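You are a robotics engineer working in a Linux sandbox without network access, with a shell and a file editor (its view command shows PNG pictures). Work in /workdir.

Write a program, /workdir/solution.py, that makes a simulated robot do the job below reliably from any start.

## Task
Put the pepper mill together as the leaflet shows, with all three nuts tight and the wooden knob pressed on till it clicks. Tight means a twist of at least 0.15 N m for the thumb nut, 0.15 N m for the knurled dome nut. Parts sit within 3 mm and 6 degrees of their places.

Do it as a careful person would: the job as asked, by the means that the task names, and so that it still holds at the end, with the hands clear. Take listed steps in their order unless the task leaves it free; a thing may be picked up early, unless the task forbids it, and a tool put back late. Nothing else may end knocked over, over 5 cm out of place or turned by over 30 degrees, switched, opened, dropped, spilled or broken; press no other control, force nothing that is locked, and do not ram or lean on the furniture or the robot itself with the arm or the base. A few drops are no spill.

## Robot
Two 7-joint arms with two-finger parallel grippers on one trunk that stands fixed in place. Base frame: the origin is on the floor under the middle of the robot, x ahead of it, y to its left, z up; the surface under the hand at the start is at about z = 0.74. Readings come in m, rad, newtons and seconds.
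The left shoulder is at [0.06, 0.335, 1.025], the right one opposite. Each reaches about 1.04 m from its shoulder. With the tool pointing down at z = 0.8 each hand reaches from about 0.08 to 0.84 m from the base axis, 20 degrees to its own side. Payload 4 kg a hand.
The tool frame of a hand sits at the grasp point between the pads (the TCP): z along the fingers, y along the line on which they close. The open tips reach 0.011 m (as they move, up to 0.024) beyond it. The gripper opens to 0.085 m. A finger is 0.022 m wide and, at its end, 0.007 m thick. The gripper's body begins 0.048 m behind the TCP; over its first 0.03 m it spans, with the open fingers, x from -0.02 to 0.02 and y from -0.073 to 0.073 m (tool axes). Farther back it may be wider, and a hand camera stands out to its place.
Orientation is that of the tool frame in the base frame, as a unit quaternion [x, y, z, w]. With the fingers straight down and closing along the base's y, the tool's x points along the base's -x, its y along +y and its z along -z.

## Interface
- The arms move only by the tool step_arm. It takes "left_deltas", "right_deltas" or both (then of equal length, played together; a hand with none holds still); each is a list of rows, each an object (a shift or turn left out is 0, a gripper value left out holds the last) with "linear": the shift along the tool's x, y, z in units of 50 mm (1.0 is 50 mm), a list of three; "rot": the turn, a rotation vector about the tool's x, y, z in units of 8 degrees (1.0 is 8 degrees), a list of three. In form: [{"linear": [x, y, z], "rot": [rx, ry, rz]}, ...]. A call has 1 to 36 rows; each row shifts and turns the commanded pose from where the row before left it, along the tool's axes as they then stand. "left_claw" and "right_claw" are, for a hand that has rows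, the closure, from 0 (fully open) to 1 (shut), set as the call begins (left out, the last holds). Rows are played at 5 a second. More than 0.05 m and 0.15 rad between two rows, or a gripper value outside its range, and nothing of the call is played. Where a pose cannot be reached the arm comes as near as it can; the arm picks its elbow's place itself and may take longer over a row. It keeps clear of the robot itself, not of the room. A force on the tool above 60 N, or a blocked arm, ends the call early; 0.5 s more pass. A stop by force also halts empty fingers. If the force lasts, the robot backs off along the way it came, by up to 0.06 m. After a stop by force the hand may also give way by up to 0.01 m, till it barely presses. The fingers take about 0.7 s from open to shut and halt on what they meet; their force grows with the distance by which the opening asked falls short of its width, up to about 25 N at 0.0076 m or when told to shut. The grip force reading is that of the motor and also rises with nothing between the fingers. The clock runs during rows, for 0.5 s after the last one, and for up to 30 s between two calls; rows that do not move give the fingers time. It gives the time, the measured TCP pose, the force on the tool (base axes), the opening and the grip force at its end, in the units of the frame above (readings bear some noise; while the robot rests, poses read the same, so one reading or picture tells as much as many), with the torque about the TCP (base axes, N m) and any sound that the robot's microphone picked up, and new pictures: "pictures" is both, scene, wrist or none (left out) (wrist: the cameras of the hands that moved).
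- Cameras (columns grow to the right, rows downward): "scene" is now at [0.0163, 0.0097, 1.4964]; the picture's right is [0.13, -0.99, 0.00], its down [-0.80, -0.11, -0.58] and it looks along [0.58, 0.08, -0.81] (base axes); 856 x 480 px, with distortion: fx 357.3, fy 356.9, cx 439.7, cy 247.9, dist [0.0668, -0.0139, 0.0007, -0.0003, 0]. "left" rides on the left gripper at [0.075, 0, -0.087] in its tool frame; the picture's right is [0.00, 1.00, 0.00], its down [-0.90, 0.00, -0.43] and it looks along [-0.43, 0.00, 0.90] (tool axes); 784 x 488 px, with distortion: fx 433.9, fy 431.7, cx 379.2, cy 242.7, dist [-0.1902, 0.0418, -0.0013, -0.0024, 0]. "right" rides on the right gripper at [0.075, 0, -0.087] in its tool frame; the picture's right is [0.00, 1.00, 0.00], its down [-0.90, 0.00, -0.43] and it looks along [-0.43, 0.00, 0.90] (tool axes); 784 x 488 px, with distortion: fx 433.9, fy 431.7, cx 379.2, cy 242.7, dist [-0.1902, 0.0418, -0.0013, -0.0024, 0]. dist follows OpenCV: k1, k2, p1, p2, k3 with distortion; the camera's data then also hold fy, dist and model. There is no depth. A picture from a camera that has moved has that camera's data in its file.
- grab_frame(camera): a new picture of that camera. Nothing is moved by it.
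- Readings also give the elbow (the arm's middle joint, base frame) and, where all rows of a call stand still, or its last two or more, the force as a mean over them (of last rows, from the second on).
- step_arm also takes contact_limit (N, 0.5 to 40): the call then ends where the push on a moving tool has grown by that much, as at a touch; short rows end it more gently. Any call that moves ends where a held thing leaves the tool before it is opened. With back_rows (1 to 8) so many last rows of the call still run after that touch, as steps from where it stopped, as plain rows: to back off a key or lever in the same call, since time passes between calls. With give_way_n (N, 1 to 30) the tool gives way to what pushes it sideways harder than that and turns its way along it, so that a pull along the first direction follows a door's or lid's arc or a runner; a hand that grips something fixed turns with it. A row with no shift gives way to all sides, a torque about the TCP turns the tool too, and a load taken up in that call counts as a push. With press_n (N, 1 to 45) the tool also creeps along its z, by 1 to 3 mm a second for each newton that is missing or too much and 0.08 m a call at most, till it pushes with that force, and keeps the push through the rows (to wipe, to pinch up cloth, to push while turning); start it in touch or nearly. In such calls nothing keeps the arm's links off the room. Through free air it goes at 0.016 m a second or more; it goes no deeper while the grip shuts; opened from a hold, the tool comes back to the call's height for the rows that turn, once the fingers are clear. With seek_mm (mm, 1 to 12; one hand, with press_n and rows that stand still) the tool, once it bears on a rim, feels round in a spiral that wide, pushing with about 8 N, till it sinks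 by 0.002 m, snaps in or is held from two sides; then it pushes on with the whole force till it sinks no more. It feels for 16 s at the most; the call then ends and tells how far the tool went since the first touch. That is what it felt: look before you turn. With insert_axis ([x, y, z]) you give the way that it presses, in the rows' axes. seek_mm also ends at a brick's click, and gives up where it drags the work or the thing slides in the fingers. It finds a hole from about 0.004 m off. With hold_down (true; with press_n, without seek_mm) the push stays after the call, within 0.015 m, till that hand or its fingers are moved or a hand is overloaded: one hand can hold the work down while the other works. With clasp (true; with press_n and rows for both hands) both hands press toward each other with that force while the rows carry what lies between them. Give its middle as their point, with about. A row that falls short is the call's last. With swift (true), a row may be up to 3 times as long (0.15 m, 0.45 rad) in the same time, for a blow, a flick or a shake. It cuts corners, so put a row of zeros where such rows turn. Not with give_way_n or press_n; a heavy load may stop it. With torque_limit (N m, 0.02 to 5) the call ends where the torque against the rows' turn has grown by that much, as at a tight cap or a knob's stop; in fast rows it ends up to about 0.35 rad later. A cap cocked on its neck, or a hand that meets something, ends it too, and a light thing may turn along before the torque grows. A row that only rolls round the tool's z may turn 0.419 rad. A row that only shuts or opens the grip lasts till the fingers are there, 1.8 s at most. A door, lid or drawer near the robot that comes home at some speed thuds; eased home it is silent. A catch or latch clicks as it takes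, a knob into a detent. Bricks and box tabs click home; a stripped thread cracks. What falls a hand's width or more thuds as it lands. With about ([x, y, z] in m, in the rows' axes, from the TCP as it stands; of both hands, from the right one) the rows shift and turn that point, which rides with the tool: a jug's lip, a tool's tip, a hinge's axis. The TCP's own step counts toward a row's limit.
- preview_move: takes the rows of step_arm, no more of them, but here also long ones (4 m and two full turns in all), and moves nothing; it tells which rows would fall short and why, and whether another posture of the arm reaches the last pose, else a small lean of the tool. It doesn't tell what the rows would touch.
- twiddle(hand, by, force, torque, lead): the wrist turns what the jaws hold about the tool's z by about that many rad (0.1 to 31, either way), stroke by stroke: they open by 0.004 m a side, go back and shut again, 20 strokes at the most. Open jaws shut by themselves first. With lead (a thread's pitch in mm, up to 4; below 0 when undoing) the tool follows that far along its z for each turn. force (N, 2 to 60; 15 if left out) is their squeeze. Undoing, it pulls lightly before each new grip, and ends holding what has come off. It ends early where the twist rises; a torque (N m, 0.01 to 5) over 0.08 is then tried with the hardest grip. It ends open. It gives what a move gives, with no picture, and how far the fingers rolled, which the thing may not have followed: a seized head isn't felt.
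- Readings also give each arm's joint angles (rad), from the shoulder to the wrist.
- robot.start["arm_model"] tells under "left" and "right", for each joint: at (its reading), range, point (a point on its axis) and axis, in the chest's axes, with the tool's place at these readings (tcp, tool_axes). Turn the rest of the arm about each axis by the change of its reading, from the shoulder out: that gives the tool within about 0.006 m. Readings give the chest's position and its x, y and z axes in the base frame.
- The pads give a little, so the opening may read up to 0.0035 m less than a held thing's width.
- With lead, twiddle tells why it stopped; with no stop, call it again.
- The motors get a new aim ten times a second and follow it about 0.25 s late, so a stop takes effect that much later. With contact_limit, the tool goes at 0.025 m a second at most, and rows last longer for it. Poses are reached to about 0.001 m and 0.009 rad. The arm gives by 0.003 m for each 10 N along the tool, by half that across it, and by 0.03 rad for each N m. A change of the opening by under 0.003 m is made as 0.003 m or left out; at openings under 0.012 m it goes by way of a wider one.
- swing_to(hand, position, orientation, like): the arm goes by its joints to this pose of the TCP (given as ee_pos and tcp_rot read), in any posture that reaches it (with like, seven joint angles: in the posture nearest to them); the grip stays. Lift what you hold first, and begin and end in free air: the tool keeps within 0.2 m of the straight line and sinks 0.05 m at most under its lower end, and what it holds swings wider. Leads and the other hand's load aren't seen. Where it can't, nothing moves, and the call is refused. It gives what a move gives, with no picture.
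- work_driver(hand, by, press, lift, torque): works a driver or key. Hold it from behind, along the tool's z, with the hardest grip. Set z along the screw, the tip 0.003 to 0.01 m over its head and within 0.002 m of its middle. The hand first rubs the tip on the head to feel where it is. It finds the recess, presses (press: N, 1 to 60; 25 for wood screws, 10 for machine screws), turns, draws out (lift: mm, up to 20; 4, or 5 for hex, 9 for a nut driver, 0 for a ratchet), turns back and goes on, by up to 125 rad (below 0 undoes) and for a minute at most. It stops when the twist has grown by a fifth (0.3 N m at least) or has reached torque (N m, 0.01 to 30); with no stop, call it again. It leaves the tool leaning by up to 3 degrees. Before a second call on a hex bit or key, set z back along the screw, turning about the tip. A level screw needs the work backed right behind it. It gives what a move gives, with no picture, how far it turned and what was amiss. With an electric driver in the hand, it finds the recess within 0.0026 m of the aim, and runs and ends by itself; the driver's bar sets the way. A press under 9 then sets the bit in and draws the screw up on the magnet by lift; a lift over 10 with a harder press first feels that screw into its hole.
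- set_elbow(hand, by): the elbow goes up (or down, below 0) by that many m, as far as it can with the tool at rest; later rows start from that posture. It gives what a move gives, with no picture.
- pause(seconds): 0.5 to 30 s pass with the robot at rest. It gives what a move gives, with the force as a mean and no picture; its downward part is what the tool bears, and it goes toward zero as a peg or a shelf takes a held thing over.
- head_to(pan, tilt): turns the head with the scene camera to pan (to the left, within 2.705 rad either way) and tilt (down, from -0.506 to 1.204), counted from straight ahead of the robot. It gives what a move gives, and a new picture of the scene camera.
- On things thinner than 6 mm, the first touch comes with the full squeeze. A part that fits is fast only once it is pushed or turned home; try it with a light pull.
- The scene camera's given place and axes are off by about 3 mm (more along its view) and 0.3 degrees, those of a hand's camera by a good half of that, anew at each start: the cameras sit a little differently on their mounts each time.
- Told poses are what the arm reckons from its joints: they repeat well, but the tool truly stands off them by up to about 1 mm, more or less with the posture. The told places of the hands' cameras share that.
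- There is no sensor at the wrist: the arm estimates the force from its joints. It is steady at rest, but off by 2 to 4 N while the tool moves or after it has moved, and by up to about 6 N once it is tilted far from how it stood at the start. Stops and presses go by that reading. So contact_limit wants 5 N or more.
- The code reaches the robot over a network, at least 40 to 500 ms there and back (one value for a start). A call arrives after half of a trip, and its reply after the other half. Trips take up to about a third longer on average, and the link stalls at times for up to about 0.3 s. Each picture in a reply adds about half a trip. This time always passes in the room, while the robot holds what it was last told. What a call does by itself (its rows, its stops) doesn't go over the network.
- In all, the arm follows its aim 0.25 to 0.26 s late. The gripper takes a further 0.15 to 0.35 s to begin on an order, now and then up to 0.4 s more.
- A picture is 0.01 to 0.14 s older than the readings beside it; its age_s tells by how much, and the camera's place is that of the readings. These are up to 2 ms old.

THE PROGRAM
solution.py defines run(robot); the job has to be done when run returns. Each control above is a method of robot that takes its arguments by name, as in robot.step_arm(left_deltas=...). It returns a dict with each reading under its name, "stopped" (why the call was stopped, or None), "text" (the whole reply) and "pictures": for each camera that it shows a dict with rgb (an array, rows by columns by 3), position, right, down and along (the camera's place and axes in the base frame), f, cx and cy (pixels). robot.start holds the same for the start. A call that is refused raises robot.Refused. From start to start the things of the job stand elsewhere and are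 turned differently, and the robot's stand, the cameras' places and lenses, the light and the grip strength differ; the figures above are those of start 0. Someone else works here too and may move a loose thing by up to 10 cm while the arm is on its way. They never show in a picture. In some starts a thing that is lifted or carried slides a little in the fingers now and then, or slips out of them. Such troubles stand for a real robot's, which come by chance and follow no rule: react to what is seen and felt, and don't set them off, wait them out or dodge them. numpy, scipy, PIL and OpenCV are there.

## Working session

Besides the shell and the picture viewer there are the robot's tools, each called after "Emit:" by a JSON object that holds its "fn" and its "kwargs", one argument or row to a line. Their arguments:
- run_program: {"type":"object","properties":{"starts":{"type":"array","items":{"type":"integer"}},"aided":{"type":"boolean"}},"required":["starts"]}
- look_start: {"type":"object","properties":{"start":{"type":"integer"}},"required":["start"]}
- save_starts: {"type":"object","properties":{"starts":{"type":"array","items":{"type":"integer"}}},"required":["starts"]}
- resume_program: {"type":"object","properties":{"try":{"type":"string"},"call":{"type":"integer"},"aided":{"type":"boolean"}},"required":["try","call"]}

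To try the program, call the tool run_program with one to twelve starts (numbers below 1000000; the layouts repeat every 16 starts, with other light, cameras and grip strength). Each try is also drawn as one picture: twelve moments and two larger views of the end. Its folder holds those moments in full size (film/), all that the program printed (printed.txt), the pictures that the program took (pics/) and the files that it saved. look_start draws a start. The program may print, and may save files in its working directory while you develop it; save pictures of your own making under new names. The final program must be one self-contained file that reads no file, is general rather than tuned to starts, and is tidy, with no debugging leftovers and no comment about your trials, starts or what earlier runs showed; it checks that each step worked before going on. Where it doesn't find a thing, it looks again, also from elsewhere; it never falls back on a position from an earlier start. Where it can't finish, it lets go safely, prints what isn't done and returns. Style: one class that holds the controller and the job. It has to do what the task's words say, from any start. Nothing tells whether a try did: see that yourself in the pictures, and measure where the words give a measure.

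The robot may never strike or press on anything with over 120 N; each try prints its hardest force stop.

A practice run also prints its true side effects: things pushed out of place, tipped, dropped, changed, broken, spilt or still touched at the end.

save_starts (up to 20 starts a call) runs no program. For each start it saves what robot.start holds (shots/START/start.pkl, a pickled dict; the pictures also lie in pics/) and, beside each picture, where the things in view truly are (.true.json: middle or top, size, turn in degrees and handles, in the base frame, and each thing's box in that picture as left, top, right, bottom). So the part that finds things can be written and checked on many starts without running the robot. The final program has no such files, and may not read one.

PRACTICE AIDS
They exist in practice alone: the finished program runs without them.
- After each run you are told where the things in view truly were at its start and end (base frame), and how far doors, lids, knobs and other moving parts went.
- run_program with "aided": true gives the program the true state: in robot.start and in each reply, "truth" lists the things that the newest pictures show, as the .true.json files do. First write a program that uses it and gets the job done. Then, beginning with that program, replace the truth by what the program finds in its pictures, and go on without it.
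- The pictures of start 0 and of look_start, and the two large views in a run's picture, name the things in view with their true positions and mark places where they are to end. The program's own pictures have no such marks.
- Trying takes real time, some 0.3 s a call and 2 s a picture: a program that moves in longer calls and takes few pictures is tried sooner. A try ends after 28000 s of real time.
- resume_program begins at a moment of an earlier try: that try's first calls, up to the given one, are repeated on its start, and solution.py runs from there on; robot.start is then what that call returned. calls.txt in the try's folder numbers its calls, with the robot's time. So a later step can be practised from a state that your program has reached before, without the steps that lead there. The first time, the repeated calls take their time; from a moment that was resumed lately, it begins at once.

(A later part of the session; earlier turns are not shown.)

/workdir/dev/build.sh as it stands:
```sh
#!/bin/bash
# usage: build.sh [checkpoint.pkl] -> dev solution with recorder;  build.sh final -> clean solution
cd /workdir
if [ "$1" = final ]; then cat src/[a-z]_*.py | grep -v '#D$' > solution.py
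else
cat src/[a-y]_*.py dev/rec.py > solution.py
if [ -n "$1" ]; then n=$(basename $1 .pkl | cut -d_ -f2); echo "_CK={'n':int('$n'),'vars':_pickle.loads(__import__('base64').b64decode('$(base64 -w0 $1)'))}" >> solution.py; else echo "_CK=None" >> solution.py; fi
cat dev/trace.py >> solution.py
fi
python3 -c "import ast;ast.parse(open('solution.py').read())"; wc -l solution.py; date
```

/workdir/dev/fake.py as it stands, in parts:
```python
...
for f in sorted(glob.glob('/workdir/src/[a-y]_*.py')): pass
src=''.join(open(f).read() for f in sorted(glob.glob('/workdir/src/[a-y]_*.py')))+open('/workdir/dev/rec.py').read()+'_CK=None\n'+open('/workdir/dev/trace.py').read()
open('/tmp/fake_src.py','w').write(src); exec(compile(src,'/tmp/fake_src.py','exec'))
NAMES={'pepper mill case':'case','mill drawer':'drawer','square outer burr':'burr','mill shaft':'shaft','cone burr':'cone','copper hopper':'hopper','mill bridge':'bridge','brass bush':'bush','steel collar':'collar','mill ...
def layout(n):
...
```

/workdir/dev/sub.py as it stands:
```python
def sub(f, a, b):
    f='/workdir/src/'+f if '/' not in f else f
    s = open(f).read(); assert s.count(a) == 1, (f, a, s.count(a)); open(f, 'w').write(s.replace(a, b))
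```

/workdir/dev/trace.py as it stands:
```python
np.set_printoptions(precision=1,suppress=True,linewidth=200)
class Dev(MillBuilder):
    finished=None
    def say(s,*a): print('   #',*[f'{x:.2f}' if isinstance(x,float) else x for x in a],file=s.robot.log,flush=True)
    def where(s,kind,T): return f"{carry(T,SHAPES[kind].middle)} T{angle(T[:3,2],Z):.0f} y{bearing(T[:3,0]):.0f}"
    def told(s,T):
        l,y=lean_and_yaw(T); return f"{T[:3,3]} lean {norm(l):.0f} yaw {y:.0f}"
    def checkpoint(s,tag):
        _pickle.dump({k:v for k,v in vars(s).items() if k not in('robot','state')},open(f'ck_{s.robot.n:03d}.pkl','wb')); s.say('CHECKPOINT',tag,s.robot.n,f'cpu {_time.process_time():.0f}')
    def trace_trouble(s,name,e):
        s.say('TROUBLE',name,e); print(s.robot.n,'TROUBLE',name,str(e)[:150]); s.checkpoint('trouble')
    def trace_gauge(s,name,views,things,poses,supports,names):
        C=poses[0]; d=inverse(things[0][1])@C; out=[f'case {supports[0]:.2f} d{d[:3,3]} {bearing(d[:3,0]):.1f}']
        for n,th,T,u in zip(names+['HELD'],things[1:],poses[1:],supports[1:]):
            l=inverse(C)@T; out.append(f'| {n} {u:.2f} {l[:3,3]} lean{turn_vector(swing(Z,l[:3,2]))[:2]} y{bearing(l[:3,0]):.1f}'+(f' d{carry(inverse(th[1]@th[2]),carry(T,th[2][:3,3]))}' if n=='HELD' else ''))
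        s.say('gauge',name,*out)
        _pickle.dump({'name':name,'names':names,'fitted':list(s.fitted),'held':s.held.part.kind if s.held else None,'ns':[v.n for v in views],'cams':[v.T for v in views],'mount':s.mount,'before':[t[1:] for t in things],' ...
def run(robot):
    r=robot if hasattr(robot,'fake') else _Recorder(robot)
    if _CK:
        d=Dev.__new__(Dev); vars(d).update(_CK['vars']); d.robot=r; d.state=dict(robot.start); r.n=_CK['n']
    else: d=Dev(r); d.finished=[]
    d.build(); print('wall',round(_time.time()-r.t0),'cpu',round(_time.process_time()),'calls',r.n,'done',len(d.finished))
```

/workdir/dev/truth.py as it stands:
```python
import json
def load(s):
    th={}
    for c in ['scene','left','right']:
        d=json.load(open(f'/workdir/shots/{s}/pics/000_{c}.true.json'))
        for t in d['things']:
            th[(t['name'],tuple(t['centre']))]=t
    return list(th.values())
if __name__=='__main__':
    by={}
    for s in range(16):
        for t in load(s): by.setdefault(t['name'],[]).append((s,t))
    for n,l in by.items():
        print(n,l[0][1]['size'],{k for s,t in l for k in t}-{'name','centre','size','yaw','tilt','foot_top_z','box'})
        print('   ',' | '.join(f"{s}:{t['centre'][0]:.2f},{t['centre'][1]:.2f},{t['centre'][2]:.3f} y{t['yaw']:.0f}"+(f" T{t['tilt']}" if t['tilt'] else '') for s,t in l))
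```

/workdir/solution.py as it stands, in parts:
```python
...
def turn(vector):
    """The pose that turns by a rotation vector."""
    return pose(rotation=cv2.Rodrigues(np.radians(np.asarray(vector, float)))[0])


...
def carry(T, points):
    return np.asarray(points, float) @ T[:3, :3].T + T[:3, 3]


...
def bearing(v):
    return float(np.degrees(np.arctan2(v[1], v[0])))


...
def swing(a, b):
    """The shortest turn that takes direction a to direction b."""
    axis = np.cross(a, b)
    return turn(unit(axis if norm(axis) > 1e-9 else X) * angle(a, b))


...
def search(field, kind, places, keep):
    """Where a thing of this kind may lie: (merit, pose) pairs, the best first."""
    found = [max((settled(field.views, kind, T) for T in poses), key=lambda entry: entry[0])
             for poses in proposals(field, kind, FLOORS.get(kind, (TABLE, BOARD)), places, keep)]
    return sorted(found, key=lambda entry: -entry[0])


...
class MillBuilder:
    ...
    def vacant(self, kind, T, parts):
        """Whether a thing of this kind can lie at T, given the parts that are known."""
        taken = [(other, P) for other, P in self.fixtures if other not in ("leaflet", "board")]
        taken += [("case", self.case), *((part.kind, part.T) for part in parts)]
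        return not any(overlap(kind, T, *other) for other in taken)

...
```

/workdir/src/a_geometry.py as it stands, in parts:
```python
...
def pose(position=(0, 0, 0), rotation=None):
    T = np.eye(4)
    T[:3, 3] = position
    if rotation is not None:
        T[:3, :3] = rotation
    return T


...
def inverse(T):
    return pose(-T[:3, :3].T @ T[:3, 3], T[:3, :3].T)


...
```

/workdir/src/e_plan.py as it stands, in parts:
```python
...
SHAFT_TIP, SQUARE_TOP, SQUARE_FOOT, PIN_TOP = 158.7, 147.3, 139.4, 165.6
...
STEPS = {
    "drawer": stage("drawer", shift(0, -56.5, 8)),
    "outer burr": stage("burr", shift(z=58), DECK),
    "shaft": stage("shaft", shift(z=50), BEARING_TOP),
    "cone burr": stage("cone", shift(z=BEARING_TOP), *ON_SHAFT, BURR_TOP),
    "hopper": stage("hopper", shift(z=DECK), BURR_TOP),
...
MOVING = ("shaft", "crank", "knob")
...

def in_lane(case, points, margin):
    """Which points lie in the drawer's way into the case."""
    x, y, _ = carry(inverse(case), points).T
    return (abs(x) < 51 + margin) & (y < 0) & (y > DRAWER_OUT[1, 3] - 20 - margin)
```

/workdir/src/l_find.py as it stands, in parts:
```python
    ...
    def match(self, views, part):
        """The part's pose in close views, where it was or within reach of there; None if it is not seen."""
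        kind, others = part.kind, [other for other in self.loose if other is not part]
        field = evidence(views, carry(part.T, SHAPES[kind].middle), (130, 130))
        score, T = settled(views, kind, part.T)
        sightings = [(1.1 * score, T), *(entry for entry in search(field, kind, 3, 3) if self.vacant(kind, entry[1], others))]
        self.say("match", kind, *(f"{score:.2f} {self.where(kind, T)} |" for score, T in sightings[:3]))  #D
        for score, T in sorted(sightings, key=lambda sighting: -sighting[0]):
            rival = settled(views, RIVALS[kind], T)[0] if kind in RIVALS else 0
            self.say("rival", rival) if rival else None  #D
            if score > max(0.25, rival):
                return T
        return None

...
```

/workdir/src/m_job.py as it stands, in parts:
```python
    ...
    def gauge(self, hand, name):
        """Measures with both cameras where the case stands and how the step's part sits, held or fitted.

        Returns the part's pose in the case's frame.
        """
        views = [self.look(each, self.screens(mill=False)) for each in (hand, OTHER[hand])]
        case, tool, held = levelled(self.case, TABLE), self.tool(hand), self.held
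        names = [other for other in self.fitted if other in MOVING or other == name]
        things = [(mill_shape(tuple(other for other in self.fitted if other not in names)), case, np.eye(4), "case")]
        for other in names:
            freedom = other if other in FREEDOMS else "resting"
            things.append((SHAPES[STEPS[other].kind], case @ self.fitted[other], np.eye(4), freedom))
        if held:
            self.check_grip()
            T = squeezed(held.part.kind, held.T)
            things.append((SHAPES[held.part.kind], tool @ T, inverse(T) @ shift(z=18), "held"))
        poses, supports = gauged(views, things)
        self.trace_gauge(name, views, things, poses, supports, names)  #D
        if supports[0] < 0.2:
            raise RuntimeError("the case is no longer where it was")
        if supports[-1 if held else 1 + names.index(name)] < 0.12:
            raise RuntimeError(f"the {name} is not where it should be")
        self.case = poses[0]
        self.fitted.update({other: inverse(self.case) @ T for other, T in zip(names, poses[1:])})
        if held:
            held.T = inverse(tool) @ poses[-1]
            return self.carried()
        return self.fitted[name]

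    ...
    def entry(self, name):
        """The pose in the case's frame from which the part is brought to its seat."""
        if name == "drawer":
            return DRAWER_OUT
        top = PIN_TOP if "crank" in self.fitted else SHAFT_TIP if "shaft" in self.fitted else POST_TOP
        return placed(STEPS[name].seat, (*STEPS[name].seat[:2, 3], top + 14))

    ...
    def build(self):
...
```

```bash
cd /workdir && export OMP_NUM_THREADS=1 OPENBLAS_NUM_THREADS=1;  (timeout 560 dev/py fake.py full 0 > /tmp/b1.txt 2>&1 &  timeout 560 dev/py fake.py oracle 3 > /tmp/b2.txt 2>&1; wait); head -60 /tmp/b1.txt | cut -c1-220; echo; grep -hE '===|!!|TROUBLE|Not done|Error|sim time|CHECK' /tmp/b1.txt /tmp/b2.txt | cut -c1-200; tail -8 /tmp/b2.txt | cut -c1-220
```

```text
=== layout 0
   # CHECKPOINT drawer 0 cpu 1
   # survey case 0.67 [550.6  92.5 740.3] -82.08
   # survey shaft 0.90 [648.2 279.5 802.6] T0 y-99
   # survey nut 0.86 [ 586.8 -144.   755.4] T0 y-0
   # survey nut 0.84 [644.7 -86.  755.2] T0 y-0
   # survey collar 0.82 [ 574.7 -199.9  752.5] T0 y0
   # survey cone 0.81 [702.1 460.  769.2] T0 y-0
   # survey bush 0.80 [538.3 -19.8 748.8] T0 y-0
   # survey knob 0.78 [695.6  59.8 758.1] T0 y-0
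   # survey dome 0.76 [410.2 -46.1 743.3] T180 y-179
   # survey bridge 0.75 [ 686.9 -198.   760.2] T0 y90
   # survey hopper 0.68 [653.  379.8 768.3] T0 y-0
   # survey burr 0.68 [481.9 285.9 763.6] T0 y20
   # survey crank 0.65 [ 635.4 -192.5  768.8] T0 y-90
   # survey drawer 0.46 [489.9 433.6 765.9] T0 y15
   # match drawer 0.53 [490.1 433.8 765.6] T0 y15 | 0.48 [490.1 433.8 765.6] T0 y15 | 0.15 [475.1 489.9 765.5] T0 y-165 |
   # plan drawer left 0.29 [523.8 400.6 790.3] lean 0 yaw -165 grip [24.   3.2 41.6] goal [382.7  44.9 791.6] lean 0 yaw 98
   # sight drawer [-0.   0.  -0.3] 0.79 0.80 0.77
   # sight drawer [0.3 0.  0.2] 0.77 0.76
      grip drawer
   # gripped drawer 6.80 [-23.7   3.2  41.4] [-24.    3.2  41.6]
   # watch right [330   0  62] 4.26
   # gauge drawer case 0.67 d[0.6 0.3 0.2] 0.1 | HELD 0.69 [  -1.3 -176.4   39.6] lean[-0.1  0. ] y-0.1 d[-0.3  0.2  0.6]
   # gauge drawer case 0.61 d[-0.2 -0.1  0.2] 0.0 | HELD 0.72 [   0.  -175.9   14.9] lean[ 0.1 -0.1] y-0.1 d[-0.   0.1 -0. ]
   # gauge drawer case 0.64 d[0.1 0.2 0. ] -0.2 | HELD 0.70 [   0.5 -150.4   10.3] lean[-0.1 -0.1] y0.3 d[ 0.1  0.2 -0.1]
   # gauge drawer case 0.64 d[ 0. -0.  0.] -0.0 | HELD 0.70 [   0.5 -150.3   10.3] lean[-0.2 -0.1] y0.3 d[ 0.   0.2 -0. ]
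   # gauge drawer case 0.69 d[ 0.  -0.1  0.2] 0.1 | HELD 0.72 [  -0.1 -108.1    9.8] lean[-0.4 -0.1] y-0.1 d[-0.   0.2 -0. ]
   # gauge drawer case 0.69 d[ 0.1 -0.1  0.2] -0.0 | drawer 0.68 [  -0.3 -108.1   10.1] lean[-0.1  0.3] y0.0
   # watch right [280   0  62] 0.80
   # gauge drawer case 0.72 d[-0.3 -0.1  0.6] -0.0 | drawer 0.70 [  -0.1 -107.6    9.9] lean[0.2 0.2] y-0.1
   # gauge drawer case 0.70 d[0.2 0.2 0.2] -0.1 | drawer 0.50 [  1.4 -57.4  11.4] lean[-0.3 -0.1] y-0.1
   # CHECKPOINT outer burr 66 cpu 104
   # match burr 0.78 [482.2 285.9 763.4] T0 y20 | 0.71 [482.2 285.9 763.4] T0 y20 | 0.11 [515.  299.7 759.7] T92 y20 |
   # plan burr left 0.41 [482.2 285.9 789.1] lean 0 yaw 110 grip [ 0.   0.  40.6] goal [551.   92.  838.8] lean 0 yaw -82
   # sight burr [ 0.1 -0.2  0.1] 0.69 0.72 0.70
   # sight burr [-0.2 -0.2  0.2] 0.71 0.69
      grip burr
   # gripped burr 39.80 [ 0.1  0.  40.5] [ 0.   0.  40.6]
   # watch right [240 -15  72] 4.33
   # gauge outer burr case 0.77 d[-0.8  0.1  1.3] 0.0 | HELD 0.72 [  0.2  -0.2 147.7] lean[-0.2 -0.7] y-0.2 d[ 0.2  0.1 -0.2]
   # gauge outer burr case 0.79 d[ 0.1 -0.   0.8] -0.0 | HELD 0.58 [-0.   0.1 81.2] lean[0.5 0.5] y0.3 d[-0.1  0.   0.4]
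   # ledge outer burr 74.60 try 0 [ 0.  -0.  69.1] [0. 0.]
   # gauge outer burr case 0.79 d[ 0.  -0.   0.5] 0.0 | HELD 0.50 [ 0.3 -0.  57.8] lean[-0.  -0.3] y-0.1 d[-0.2  0.   0.1]
   # gauge outer burr case 0.80 d[-0.1  0.   0.9] 0.0 | outer burr 0.52 [ 0.5  0.4 57.9] lean[ 0.2 -0.7] y0.0
   # CHECKPOINT shaft 96 cpu 126
   # match shaft 0.71 [648.2 279.  803.1] T0 y-99 | 0.64 [648.3 279.  803.1] T0 y-0 | 0.27 [624.  258.5 745.5] T93 y170 |
   # plan shaft left 0.06 [648.3 279.  835.4] lean 0 yaw -99 grip [ 0.   0.  86.6] goal [551.2  92.4 877.6] lean 0 yaw -82
   # sight shaft [ 0.1  0.2 -0.1] 0.67 0.74 0.70
   # sight shaft [-0.   0.9  0. ] 0.71 0.79
      grip shaft
   # gripped shaft 9.90 [ 0.9 -0.  86.6] [ 0.   0.  86.6]
   # watch right [240   0  62] 5.00
   # gauge shaft case 0.80 d[-0.1  0.1  2.3] -0.0 | HELD 0.76 [  0.4   0.5 148.6] lean[ 0.1 -1.2] y0.1 d[ 0.8  0.1 -1.4]
   # gauge shaft case 0.81 d[ 0.1 -0.   1.2] 0.0 | HELD 0.69 [-0.5  0.2 70.8] lean[0.  0.8] y0.1 d[-0.3  0.2  0.8]
   # ledge shaft 64.00 try 0 [ 0.  -0.  58.5] [0. 0.]
   # gauge shaft case 0.81 d[0.  0.1 0.9] 0.0 | HELD 0.62 [ 1.5 -0.3 50. ] lean[-0.3 -0.7] y0.1 d[-0.6  0.   0.2]
   # gauge shaft case 0.79 d[-0.1 -0.1  1.5] -0.0 | shaft 0.67 [ 1.6 -0.2 49.3] lean[-0.  -0.7] y0.1
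   # CHECKPOINT cone burr 126 cpu 150
   # match cone 0.96 [702.  460.  769.2] T0 y-0 | 0.87 [702.  460.  769.2] T0 y-0 | 0.41 [701.9 458.  764.9] T0 y-0 |

=== layout 0
   # CHECKPOINT drawer 0 cpu 1
   # CHECKPOINT outer burr 66 cpu 104
   # CHECKPOINT shaft 96 cpu 126
   # CHECKPOINT cone burr 126 cpu 150
   # CHECKPOINT hopper 166 cpu 181
   # CHECKPOINT bridge 196 cpu 210
   # TROUBLE bridge the case is no longer where it was
212 TROUBLE bridge the case is no longer where it was
   # CHECKPOINT trouble 212 cpu 222
   # TROUBLE bridge the case is no longer where it was
224 TROUBLE bridge the case is no longer where it was
   # CHECKPOINT trouble 224 cpu 230
   # TROUBLE bridge the case is no longer where it was
236 TROUBLE bridge the case is no longer where it was
   # CHECKPOINT trouble 236 cpu 237
   # TROUBLE bridge the case is no longer where it was
266 TROUBLE bridge the case is no longer where it was
   # CHECKPOINT trouble 266 cpu 252
   # TROUBLE bridge the case is no longer where it was
278 TROUBLE bridge the case is no longer where it was
   # CHECKPOINT trouble 278 cpu 259
   # TROUBLE bridge the case is no longer where it was
290 TROUBLE bridge the case is no longer where it was
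   # CHECKPOINT trouble 290 cpu 267
Not done: bridge, left thumb nut, right thumb nut, bush, collar, crank, dome nut, knob (the case is no longer where it was).
sim time 487
=== layout 3
   # CHECKPOINT drawer 0 cpu 1
   # CHECKPOINT outer burr 48 cpu 32
   # CHECKPOINT shaft 78 cpu 47
   # CHECKPOINT cone burr 114 cpu 67
   # CHECKPOINT hopper 154 cpu 99
   # CHECKPOINT bridge 184 cpu 128
    {'blind':blind,'oracle':oracle,'full':lambda r:0}[sys.argv[1]](r); run(r); print('sim time',round(r.t))
    raise LinAlgError("SVD did not converge")
numpy.linalg.LinAlgError: SVD did not converge
                      ~~~~~~~~~~~~~~~~~~~~^^^^^^^^^^^
  File "scipy/spatial/transform/_rotation.pyx", line 1159, in scipy.spatial.transform._rotation.Rotation.from_matrix
    u, s, vh = gufunc(a, signature=signature)
               ~~~~~~^^^^^^^^^^^^^^^^^^^^^^^^
    raise LinAlgError("SVD did not converge")
numpy.linalg.LinAlgError: SVD did not converge
```

```bash
cd /workdir && cat > /tmp/e.py <<'E'
from sub import sub
sub('a_geometry.py',"    return pose(-T[:3, :3].T @ T[:3, 3], T[:3, :3].T)\n","    return np.linalg.inv(T)\n")
E
dev/py /tmp/e.py; export OMP_NUM_THREADS=1 OPENBLAS_NUM_THREADS=1;  (timeout 570 dev/py fake.py oracle 0 > /tmp/b1.txt 2>&1 &  timeout 570 dev/py fake.py oracle 11 > /tmp/b2.txt 2>&1; wait);  grep -hE '===|!!|TROUBLE|Not done|Error|sim time|CHECK' /tmp/b1.txt /tmp/b2.txt | cut -c1-200; sed -n '/CHECKPOINT bridge/,$p' /tmp/b1.txt | grep -vE 'sight|match|grip|rival' | cut -c1-250
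```

```text
=== layout 0
   # CHECKPOINT drawer 0 cpu 1
   # CHECKPOINT outer burr 48 cpu 37
   # CHECKPOINT shaft 78 cpu 58
   # CHECKPOINT cone burr 108 cpu 80
   # CHECKPOINT hopper 148 cpu 106
   # CHECKPOINT bridge 178 cpu 135
   # CHECKPOINT left thumb nut 214 cpu 163
   # CHECKPOINT right thumb nut 261 cpu 196
   # CHECKPOINT bush 308 cpu 235
   !! 320 UNGUARDED play<set_fingers<take<fetch<assemble<persist {'right': [543.0, -25.0, 770.0]} [] 0 [] -> {'right': ([543.0, -25.0, 770.0], 243)}
   # CHECKPOINT collar 348 cpu 268
   # CHECKPOINT crank 381 cpu 293
   # CHECKPOINT dome nut 412 cpu 322
   # CHECKPOINT knob 470 cpu 375
sim time 1357
=== layout 11
   # CHECKPOINT drawer 0 cpu 1
   # CHECKPOINT outer burr 64 cpu 44
   # CHECKPOINT shaft 96 cpu 63
   # CHECKPOINT cone burr 132 cpu 87
   # CHECKPOINT hopper 172 cpu 116
   # CHECKPOINT bridge 202 cpu 144
   # CHECKPOINT left thumb nut 238 cpu 176
   # CHECKPOINT right thumb nut 286 cpu 214
   # CHECKPOINT bush 333 cpu 248
   !! 344 UNGUARDED play<set_fingers<take<fetch<assemble<persist {'right': [508.0, -162.0, 774.0]} [] 0 [] -> {'right': ([508.0, -162.0, 774.0], 93)}
   # CHECKPOINT collar 372 cpu 282
   # CHECKPOINT crank 405 cpu 309
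   # CHECKPOINT dome nut 436 cpu 340
   # CHECKPOINT knob 491 cpu 395
   !! 502 UNGUARDED play<set_fingers<take<fetch<assemble<persist {'right': [538.0, -200.0, 774.0]} [] 0 [] -> {'right': ([538.0, -200.0, 774.0], 153)}
sim time 1398
   # CHECKPOINT bridge 178 cpu 135
   # watch left [240 -30  72] 4.33
   # gauge bridge case 0.82 d[ 1.  -0.2  1. ] -0.1 | shaft 0.75 [ 3.  -0.8 49.6] lean[-0.8 -1.8] y-0.0 | HELD 0.72 [ -0.6  -0.2 172.3] lean[0.3 0.4] y-179.9 d[-0.2 -0.   0.3]
   # gauge bridge case 0.82 d[-0.   0.1  1.1] -0.0 | shaft 0.73 [ 3.  -0.8 49.9] lean[-1.3 -2.1] y-0.0 | HELD 0.72 [ -0.5   1.1 165.2] lean[-0.1 -0.1] y-180.0 d[ 0.   0.  -0.1]
   # ledge bridge 158.70 try 0 [ -1.    1.6 153.2] [-1.   1.6]
   # gauge bridge case 0.85 d[ 0.3 -0.1  0.9] 0.1 | shaft 0.87 [ 2.7 -1.  49.3] lean[-0.6 -0.8] y-0.0 | HELD 0.72 [  0.1  -0.1 141.3] lean[0.2 0. ] y179.9 d[ 0.   0.  -0.1]
   # ledge bridge 134.60 try 0 [ -0.   -0.  129.1] [0. 0.]
   # gauge bridge case 0.85 d[-0.   0.   0.7] -0.0 | shaft 0.77 [ 2.7 -0.9 49.4] lean[-0.6 -0.8] y-0.0 | HELD 0.77 [  0.1   0.1 114.6] lean[0.1 0. ] y-180.0 d[ 0.   0.  -0.1]
   # gauge bridge case 0.82 d[0.  0.1 1.1] 0.0 | shaft 0.75 [ 2.6 -0.7 49.1] lean[-0.6 -0.9] y-0.0 | bridge 0.78 [  0.    0.2 114.6] lean[0.2 0. ] y-0.0
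   # CHECKPOINT left thumb nut 214 cpu 163
   # watch left [240   0  72] 1.58
   # gauge left thumb nut case 0.80 d[-0.3 -0.   1.4] 0.1 | shaft 0.68 [ 2.5 -0.8 49. ] lean[-0.3 -1.3] y-0.0 | HELD 0.81 [-50.6  -0.4 172.2] lean[ 0.6 -0.7] y179.8 d[ 0.2  0.1 -0.2]
   # gauge left thumb nut case 0.82 d[ 0.  -0.1  1.1] -0.1 | shaft 0.73 [ 2.4 -0.9 49.1] lean[-0.5 -0.9] y-0.0 | HELD 0.76 [-49.8  -0.  141.3] lean[-0.1  0.5] y-179.8 d[-0.1  0.1  0.2]
   # ledge left thumb nut 134.60 try 0 [-50.    0.  129.2] [-50.   0.]
   # gauge left thumb nut case 0.83 d[-0.2 -0.   1. ] -0.0 | shaft 0.70 [ 2.3 -0.8 48.5] lean[-0.5 -1. ] y-0.0 | HELD 0.80 [-49.7   0.1 129.4] lean[0.1 0. ] y-179.9 d[-0.   0.1  0. ]
   # gauge left thumb nut case 0.82 d[ 0.3 -0.   1.6] -0.0 | shaft 0.67 [ 2.1 -0.8 48.4] lean[-0.5 -0.9] y-0.0 | left thumb nut 0.84 [-49.8  -0.  129.3] lean[ 0.1 -0.5] y0.2
   # watch right [280 -15  62] 5.41
   # gauge left thumb nut case 0.74 d[-1.1  0.1  0.9] 0.0 | shaft 0.73 [ 2.1 -0.7 49.1] lean[-0.5 -0.6] y-0.0 | left thumb nut 0.85 [-49.8   0.3 129.4] lean[0.6 0.7] y0.4
      twiddle off [-0.4  0.1 27.9]
      twiddle off [-0.4  0.1 27.9]
      twiddle off [-0.4  0.1 27.9]
      twiddle off [-0.4  0.1 28.5]
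   # gauge left thumb nut case 0.75 d[-0.   0.   1.2] -0.0 | shaft 0.74 [ 2.2 -0.8 49.4] lean[-0.6 -0.7] y-0.0 | left thumb nut 0.82 [-49.9   0.5 122.3] lean[0.9 0.9] y-0.1
   # CHECKPOINT right thumb nut 261 cpu 196
   # watch left [240  30  72] 1.80
   # gauge right thumb nut case 0.76 d[1.3 0.2 1.2] 0.0 | shaft 0.70 [ 2.1 -0.7 49.6] lean[-0.5 -0.9] y-0.0 | HELD 0.79 [ 49.4  -0.1 172.7] lean[ 0.1 -0.1] y-150.1 d[ 0.2  0.1 -0.2]
   # gauge right thumb nut case 0.76 d[-0.1 -0.   0.8] 0.0 | shaft 0.73 [ 2.  -0.6 50. ] lean[-0.2 -1.1] y-0.0 | HELD 0.81 [ 50.    0.  141.4] lean[0. 0.] y-150.0 d[-0.1  0.   0.1]
   # ledge right thumb nut 134.60 try 0 [ 50.    0.  129.7] [50.  0.]
   # gauge right thumb nut case 0.76 d[-0.   0.   0.7] -0.0 | shaft 0.75 [ 1.9 -0.4 50.1] lean[ 0.  -1.4] y-0.0 | HELD 0.83 [ 49.9  -0.1 129.7] lean[-0.   0.1] y-150.0 d[-0.1 -0.   0.1]
   # gauge right thumb nut case 0.76 d[0.1 0.  1. ] 0.0 | shaft 0.70 [ 1.9 -0.3 49.8] lean[-0.3 -0.5] y-0.0 | right thumb nut 0.81 [ 50.   -0.1 129.7] lean[ 0.1 -0.3] y0.3
   # watch right [280   0  62] 5.33
   # gauge right thumb nut case 0.80 d[-0.8 -0.2  1.6] 0.0 | shaft 0.68 [ 2.  -0.6 49.3] lean[-0.3 -0.5] y-0.0 | right thumb nut 0.85 [ 49.7   0.  129.4] lean[0.1 0.6] y0.4
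      twiddle off [ 0.9  0.1 28.8]
      twiddle off [ 0.9  0.1 28.8]
      twiddle off [ 0.9  0.1 28.8]
      twiddle off [ 0.9  0.1 29.4]
   # gauge right thumb nut case 0.80 d[ 0.1 -0.   1.5] 0.0 | shaft 0.71 [ 2.  -0.9 49.2] lean[-0.5 -0.6] y-0.0 | right thumb nut 0.87 [ 49.5  -0.1 122.3] lean[-0.1  0.6] y0.0
   # CHECKPOINT bush 308 cpu 235
   !! 320 UNGUARDED play<set_fingers<take<fetch<assemble<persist {'right': [543.0, -25.0, 770.0]} [] 0 [] -> {'right': ([543.0, -25.0, 770.0], 243)}
   # watch left [240   0  72] 1.25
   # gauge bush case 0.76 d[ 0.6 -0.2  1.4] 0.0 | shaft 0.72 [ 2.  -1.1 49.1] lean[-0.6 -0.5] y-0.0 | HELD 0.77 [  0.3  -0.2 173.3] lean[0.5 0.1] y179.9 d[ 0.6  0.1 -0.7]
   # gauge bush case 0.78 d[-0.2  0.1  1.3] -0.1 | shaft 0.71 [ 2.  -1.1 49. ] lean[-0.6 -0.5] y-0.0 | HELD 0.79 [  0.7   0.2 165.1] lean[0.1 0.3] y-179.9 d[-0.3  0.1  0.3]
   # ledge bush 158.70 try 0 [  1.    0.1 153.2] [1.  0.1]
   # ledge bush 147.30 try 0 [  1.1  -0.  141.8] [ 1.1 -0. ]
   # ledge bush 139.40 try 0 [  1.1  -0.1 133.9] [ 1.1 -0.1]
   # gauge bush case 0.80 d[0.4 0.1 0.6] -0.0 | shaft 0.73 [ 1.9 -1.1 49.7] lean[-0.6 -0.3] y-0.0 | HELD 0.71 [ -0.4   0.  129.5] lean[-0.1  0.1] y180.0 d[-0.3  0.1  0.5]
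   # ledge bush 122.80 try 0 [  0.    0.  117.3] [0. 0.]
   # gauge bush case 0.83 d[-0.1 -0.   0.5] 0.0 | shaft 0.71 [ 1.9 -1.  49.7] lean[-0.6 -0.4] y-0.0 | HELD 0.87 [ -0.    0.1 114.6] lean[-0.2  0.1] y-180.0 d[-0.  0. -0.]
   # gauge bush case 0.81 d[ 0.1 -0.1  0.5] 0.0 | shaft 0.68 [ 1.8 -0.8 49.7] lean[-0.5 -0.3] y-0.0 | bush 0.87 [  0.1   0.  114.6] lean[-0.1 -0.2] y-0.1
   # CHECKPOINT collar 348 cpu 268
   # watch left [240   0  72] 3.32
   # gauge collar case 0.79 d[-0.1  0.3  0.7] -0.0 | shaft 0.61 [ 1.8 -0.9 49.9] lean[-0.4 -0.3] y-0.0 | HELD 0.81 [ -0.5  -0.2 171.9] lean[0.7 0.4] y180.0 d[-0.3  0.1  0.6]
   # gauge collar case 0.78 d[-0.   0.1  0.5] 0.0 | shaft 0.61 [ 1.8 -0.9 50.6] lean[-0.5 -0.4] y-0.0 | HELD 0.84 [  1.2  -0.1 165.3] lean[-0. -0.] y-180.0 d[-0.1  0.1  0.1]
   # ledge collar 158.70 try 0 [  1.1  -0.  153.2] [ 1.1 -0. ]
   # ledge collar 147.30 try 0 [  1.1  -0.1 141.8] [ 1.1 -0.1]
   # ledge collar 139.40 try 0 [  1.2  -0.2 133.9] [ 1.2 -0.2]
   # gauge collar case 0.81 d[ 0.  -0.3  0.5] 0.1 | shaft 0.61 [ 1.8 -0.9 50. ] lean[-0.5 -0.2] y-0.0 | HELD 0.84 [  1.2  -0.1 131.3] lean[-0.9 -0.3] y180.0 d[-0.  0.  0.]
   # gauge collar case 0.79 d[-0.   0.3  0.4] -0.0 | shaft 0.54 [ 1.8 -0.9 50. ] lean[-0.3 -0.3] y-0.0 | collar 0.83 [  1.1  -0.2 131.3] lean[-1.1 -0.4] y0.1
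   # CHECKPOINT crank 381 cpu 293
   # watch left [240 -15  72] 2.53
   # gauge crank case 0.79 d[ 0.1 -0.3  1.6] -0.1 | shaft 0.62 [ 1.8 -0.9 50. ] lean[-0.7 -0.3] y-0.0 | HELD 0.41 [  0.    0.1 172.1] lean[ 0.6 -0.9] y0.4 d[ 0.4  0.  -0.8]
   # gauge crank case 0.80 d[-0.  -0.   1.4] 0.0 | shaft 0.62 [ 1.8 -0.9 50. ] lean[-0.7 -0.4] y-0.0 | HELD 0.43 [  0.9   0.3 165.1] lean[-0.7  0.6] y-0.2 d[-0.2  0.   0.4]
   # ledge crank 158.70 try 0 [  1.1   0.5 153.2] [1.1 0.5]
   # ledge crank 147.30 try 0 [  1.2   0.3 141.8] [1.2 0.3]
   # gauge crank case 0.81 d[-0.   0.2  0.6] -0.1 | shaft 0.63 [ 1.8 -0.9 49.9] lean[-0.5 -0.4] y-0.0 | HELD 0.46 [  0.5   0.8 139.5] lean[1. 2.] y-0.3 d[-0.4 -0.2 -1.3]
   # gauge crank case 0.80 d[0.1 0.1 0.8] 0.1 | shaft 0.64 [ 1.8 -0.9 49.8] lean[-0.5 -0.1] y-0.0 | crank 0.50 [  0.7   1.3 139.8] lean[1.8 0.8] y-0.5
   # CHECKPOINT dome nut 412 cpu 322
   # watch right [240   0  72] 2.32
   # gauge dome nut case 0.80 d[-1.4 -0.1  1.5] -0.0 | shaft 0.53 [ 1.8 -0.9 49.7] lean[-0.5 -0.4] y-0.0 | crank 0.49 [  1.1   1.5 139.5] lean[0.8 1. ] y-0.6 | HELD 0.52 [  0.5   0.3 180.1] lean[-0.1 -3.5] y0.2 d[ 0.4  0.  -1.2]
   # gauge dome nut case 0.80 d[ 0.2 -0.1  1.6] -0.0 | shaft 0.50 [ 1.8 -0.9 49.7] lean[-0.4 -0.4] y-0.0 | crank 0.49 [  1.    1.4 138.8] lean[1.5 0.6] y-0.5 | HELD 0.48 [  1.6  -0.2 165.5] lean[ 0.  -1.3] y0.2 d[-0.   0.  -0.4]
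   # ledge dome nut 158.70 try 0 [  1.1  -0.  154. ] [ 1.1 -0. ]
   # gauge dome nut case 0.79 d[-0.1  0.   1.5] 0.0 | shaft 0.53 [ 1.8 -0.9 49.6] lean[-0.5 -0.3] y-0.0 | crank 0.45 [  1.1   1.  139.2] lean[2.1 0.8] y-0.1 | HELD 0.54 [ -0.5   0.2 153.5] lean[0.4 2. ] y-0.4 d[ 1.1 -0.   0.7]
   # gauge dome nut case 0.81 d[0.1 0.1 2.1] 0.0 | shaft 0.73 [ 1.7 -0.9 49.8] lean[-4.8 -2.6] y0.1 | crank 0.50 [  0.7   0.5 139.2] lean[1.9 1. ] y0.3 | dome nut 0.52 [ -0.9   0.2 153.6] lean[0.4 2.7] y-0.6
   # gauge dome nut case 0.81 d[-0.1 -0.1  1.7] 0.0 | shaft 0.73 [ 1.7 -0.8 49.8] lean[-4.8 -2.6] y0.1 | crank 0.60 [  1.8   0.3 139.9] lean[0.6 1.7] y-0.1 | dome nut 0.46 [ -0.7   0.3 152.8] lean[0.5 3.3] y-1.1
   # pin 6.00 [-0.3  2.4  2.1]
   # gauge dome nut case 0.81 d[0.  0.  1.7] -0.0 | shaft 0.74 [ 1.7 -0.8 49.8] lean[-4.8 -2.5] y0.1 | crank 0.40 [  0.2  -0.  139.9] lean[0.7 0.8] y0.5 | dome nut 0.48 [ -0.7   0.2 153.4] lean[0.6 2.2] y-1.5
      twiddle off [-1.9 -1.7 28.3]
      twiddle off [-1.9 -1.7 28.3]
      twiddle off [-1.9 -1.7 28.3]
      twiddle off [-2.  -1.7 29.3]
   # gauge dome nut case 0.81 d[-0.1 -0.1  1.7] -0.1 | shaft 0.71 [ 1.7 -0.8 49.8] lean[-4.7 -3.4] y0.1 | crank 0.46 [  0.7  -0.  140.5] lean[1.3 1.4] y0.5 | dome nut 0.49 [ -0.3  -0.2 146.5] lean[0.3 1.2] y0.1
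   # CHECKPOINT knob 470 cpu 375
   # watch right [240   0  72] 2.18
   # gauge knob case 0.83 d[0.7 0.  1.5] 0.0 | shaft 0.54 [ 1.7 -0.8 49.7] lean[-5.7 -3.4] y0.1 | crank 0.51 [  0.6   0.4 140.5] lean[2.1 1.6] y0.3 | HELD 0.82 [ 77.3   0.1 179.8] lean[-0.1  0.5] y0.1 d[ 0.1  0.  -0. ]
   # gauge knob case 0.83 d[0.  0.  1.5] 0.0 | shaft 0.46 [ 1.7 -0.8 49.7] lean[-10.8  -8.1] y0.8 | crank 0.51 [  0.5   0.4 140.9] lean[2.2 1.8] y0.4 | HELD 0.82 [ 79.3  -0.  170.9] lean[2.2 1.5] y0.1 d[-0. -0.  0.]
   # ledge knob 165.60 try 0 [ 79.1   0.1 158.9] [79.   0.1]
   # gauge knob case 0.84 d[ 0.  -0.1  1.2] 0.0 | shaft 0.32 [ 1.7 -0.8 49.7] lean[-14.9 -11.5] y1.6 | crank 0.42 [  0.4   0.1 140.9] lean[2.5 1.7] y0.9 | HELD 0.81 [ 79.4   0.  151.1] lean[2.2 1.8] y0.4 d[-0.1 -0.   0.2]
   # press 12 [ 74.9  -1.6 192.4] None
   # press 20 [ 74.9  -1.6 188. ] click
   # gauge knob case 0.83 d[-0.1  0.1  1.9] -0.0 | shaft 0.48 [ 1.7 -0.8 49.8] lean[-16.  -13.2] y2.0 | crank 0.45 [  0.3  -0.2 141. ] lean[2.8 1.3] y1.4 | knob 0.83 [ 78.8   0.1 146.6] lean[2.1 2.6] y0.2
wall 418 cpu 407 calls 506 done 13
sim time 1357
case [-0.  0.  0.] | drawer [  0.  -56.7  10. ] | burr [ 0.3 -0.1 58. ] | shaft [ 1.7 -0.5 50. ] | cone [ 0.5  0.  64. ] | hopper [-0.  -0.2 74.6] | bridge [ -0.1   0.  114.8] | bush [ -0.2   0.1 114.8] | collar [  1.    0.1 131.6] | crank [  1.4   0
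```

```bash
cd /workdir && cat > /tmp/e.py <<'E'
from sub import sub
sub('m_job.py',"""        names = [other for other in self.fitted if other in MOVING or other == name]
""","""        guides = ("crank", "shaft") if held and SHAFT_TIP in STEPS[name].ledges else ("crank",)
        names = [other for other in self.fitted if other in guides or other == name]
        if "shaft" in guides:
            self.fitted["shaft"] = in_bearing(self.fitted["shaft"])
""")
sub('e_plan.py','''def in_lane(''','''def in_bearing(shaft):
    """The shaft's pose with its foot in the bearing and its tip where it was."""
    foot = STEPS["shaft"].seat[:3, 3]
    return pose(foot) @ swing(Z, carry(shaft, 100 * Z) - foot) @ turn(Z * bearing(shaft[:3, 0]))


def in_lane(''')
sub('l_find.py',"""        sightings = [(1.1 * score, T), *(entry for entry in search(field, kind, 3, 3) if self.vacant(kind, entry[1], others))]
""","""        sightings = [(score * (1.5 if kind == "shaft" else 1.1), T)]
        sightings += [(score, T) for score, T in search(field, kind, 3, 3) if self.vacant(kind, T, others)]
""")
sub('/workdir/dev/trace.py',"""f'cpu {_time.process_time():.0f}')
""","""f'cpu {_time.process_time():.0f}')
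        if _time.time()-s.robot.t0>_LIMIT: raise _Over
""")
sub('/workdir/dev/trace.py',"""    d.build(); print(""","""    try: d.build()
    except _Over: print('time limit')
    print(""")
sub('/workdir/dev/trace.py',"class Dev(MillBuilder):","class _Over(Exception): pass\nclass Dev(MillBuilder):")
sub('/workdir/dev/fake.py',"'_CK=None\\n'","'_CK=None\\n_LIMIT=1e9\\n'")
sub('/workdir/dev/build.sh',"cat dev/trace.py >> solution.py","echo \"_LIMIT=${LIMIT:-9000}\" >> solution.py; cat dev/trace.py >> solution.py")
E
dev/py /tmp/e.py; dev/py fake.py blind 5 | tail -3 | cut -c1-200; LIMIT=1300 dev/build.sh; ls runs; df -h /workdir | tail -1; du -sh runs
```

```text
wall 33 cpu 34 calls 329 done 13
sim time 1350
case [-0.  0.  0.] | drawer [  0.  -56.5  10. ] | burr [-0.  0. 58.] | shaft [ 0.  0. 50.] | cone [ 0. -0. 64.] | hopper [ 0.   0.  74.6] | bridge [  0.    0.  114.8] | bush [ -0.   -0.  114.8] | coll
2101 solution.py
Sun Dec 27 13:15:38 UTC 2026
002_start0
003_start0
004_start0
005_start11
005_start12
005_start14
005_start9
006_start0
007_start0
008_start0
009_start17
009_start19
009_start2
009_start20
009_start21
009_start22
009_start24
009_start26
009_start28
009_start29
009_start31
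009_start7
/dev/vda        252G  2.3G   79G   3% /
722M	runs
```

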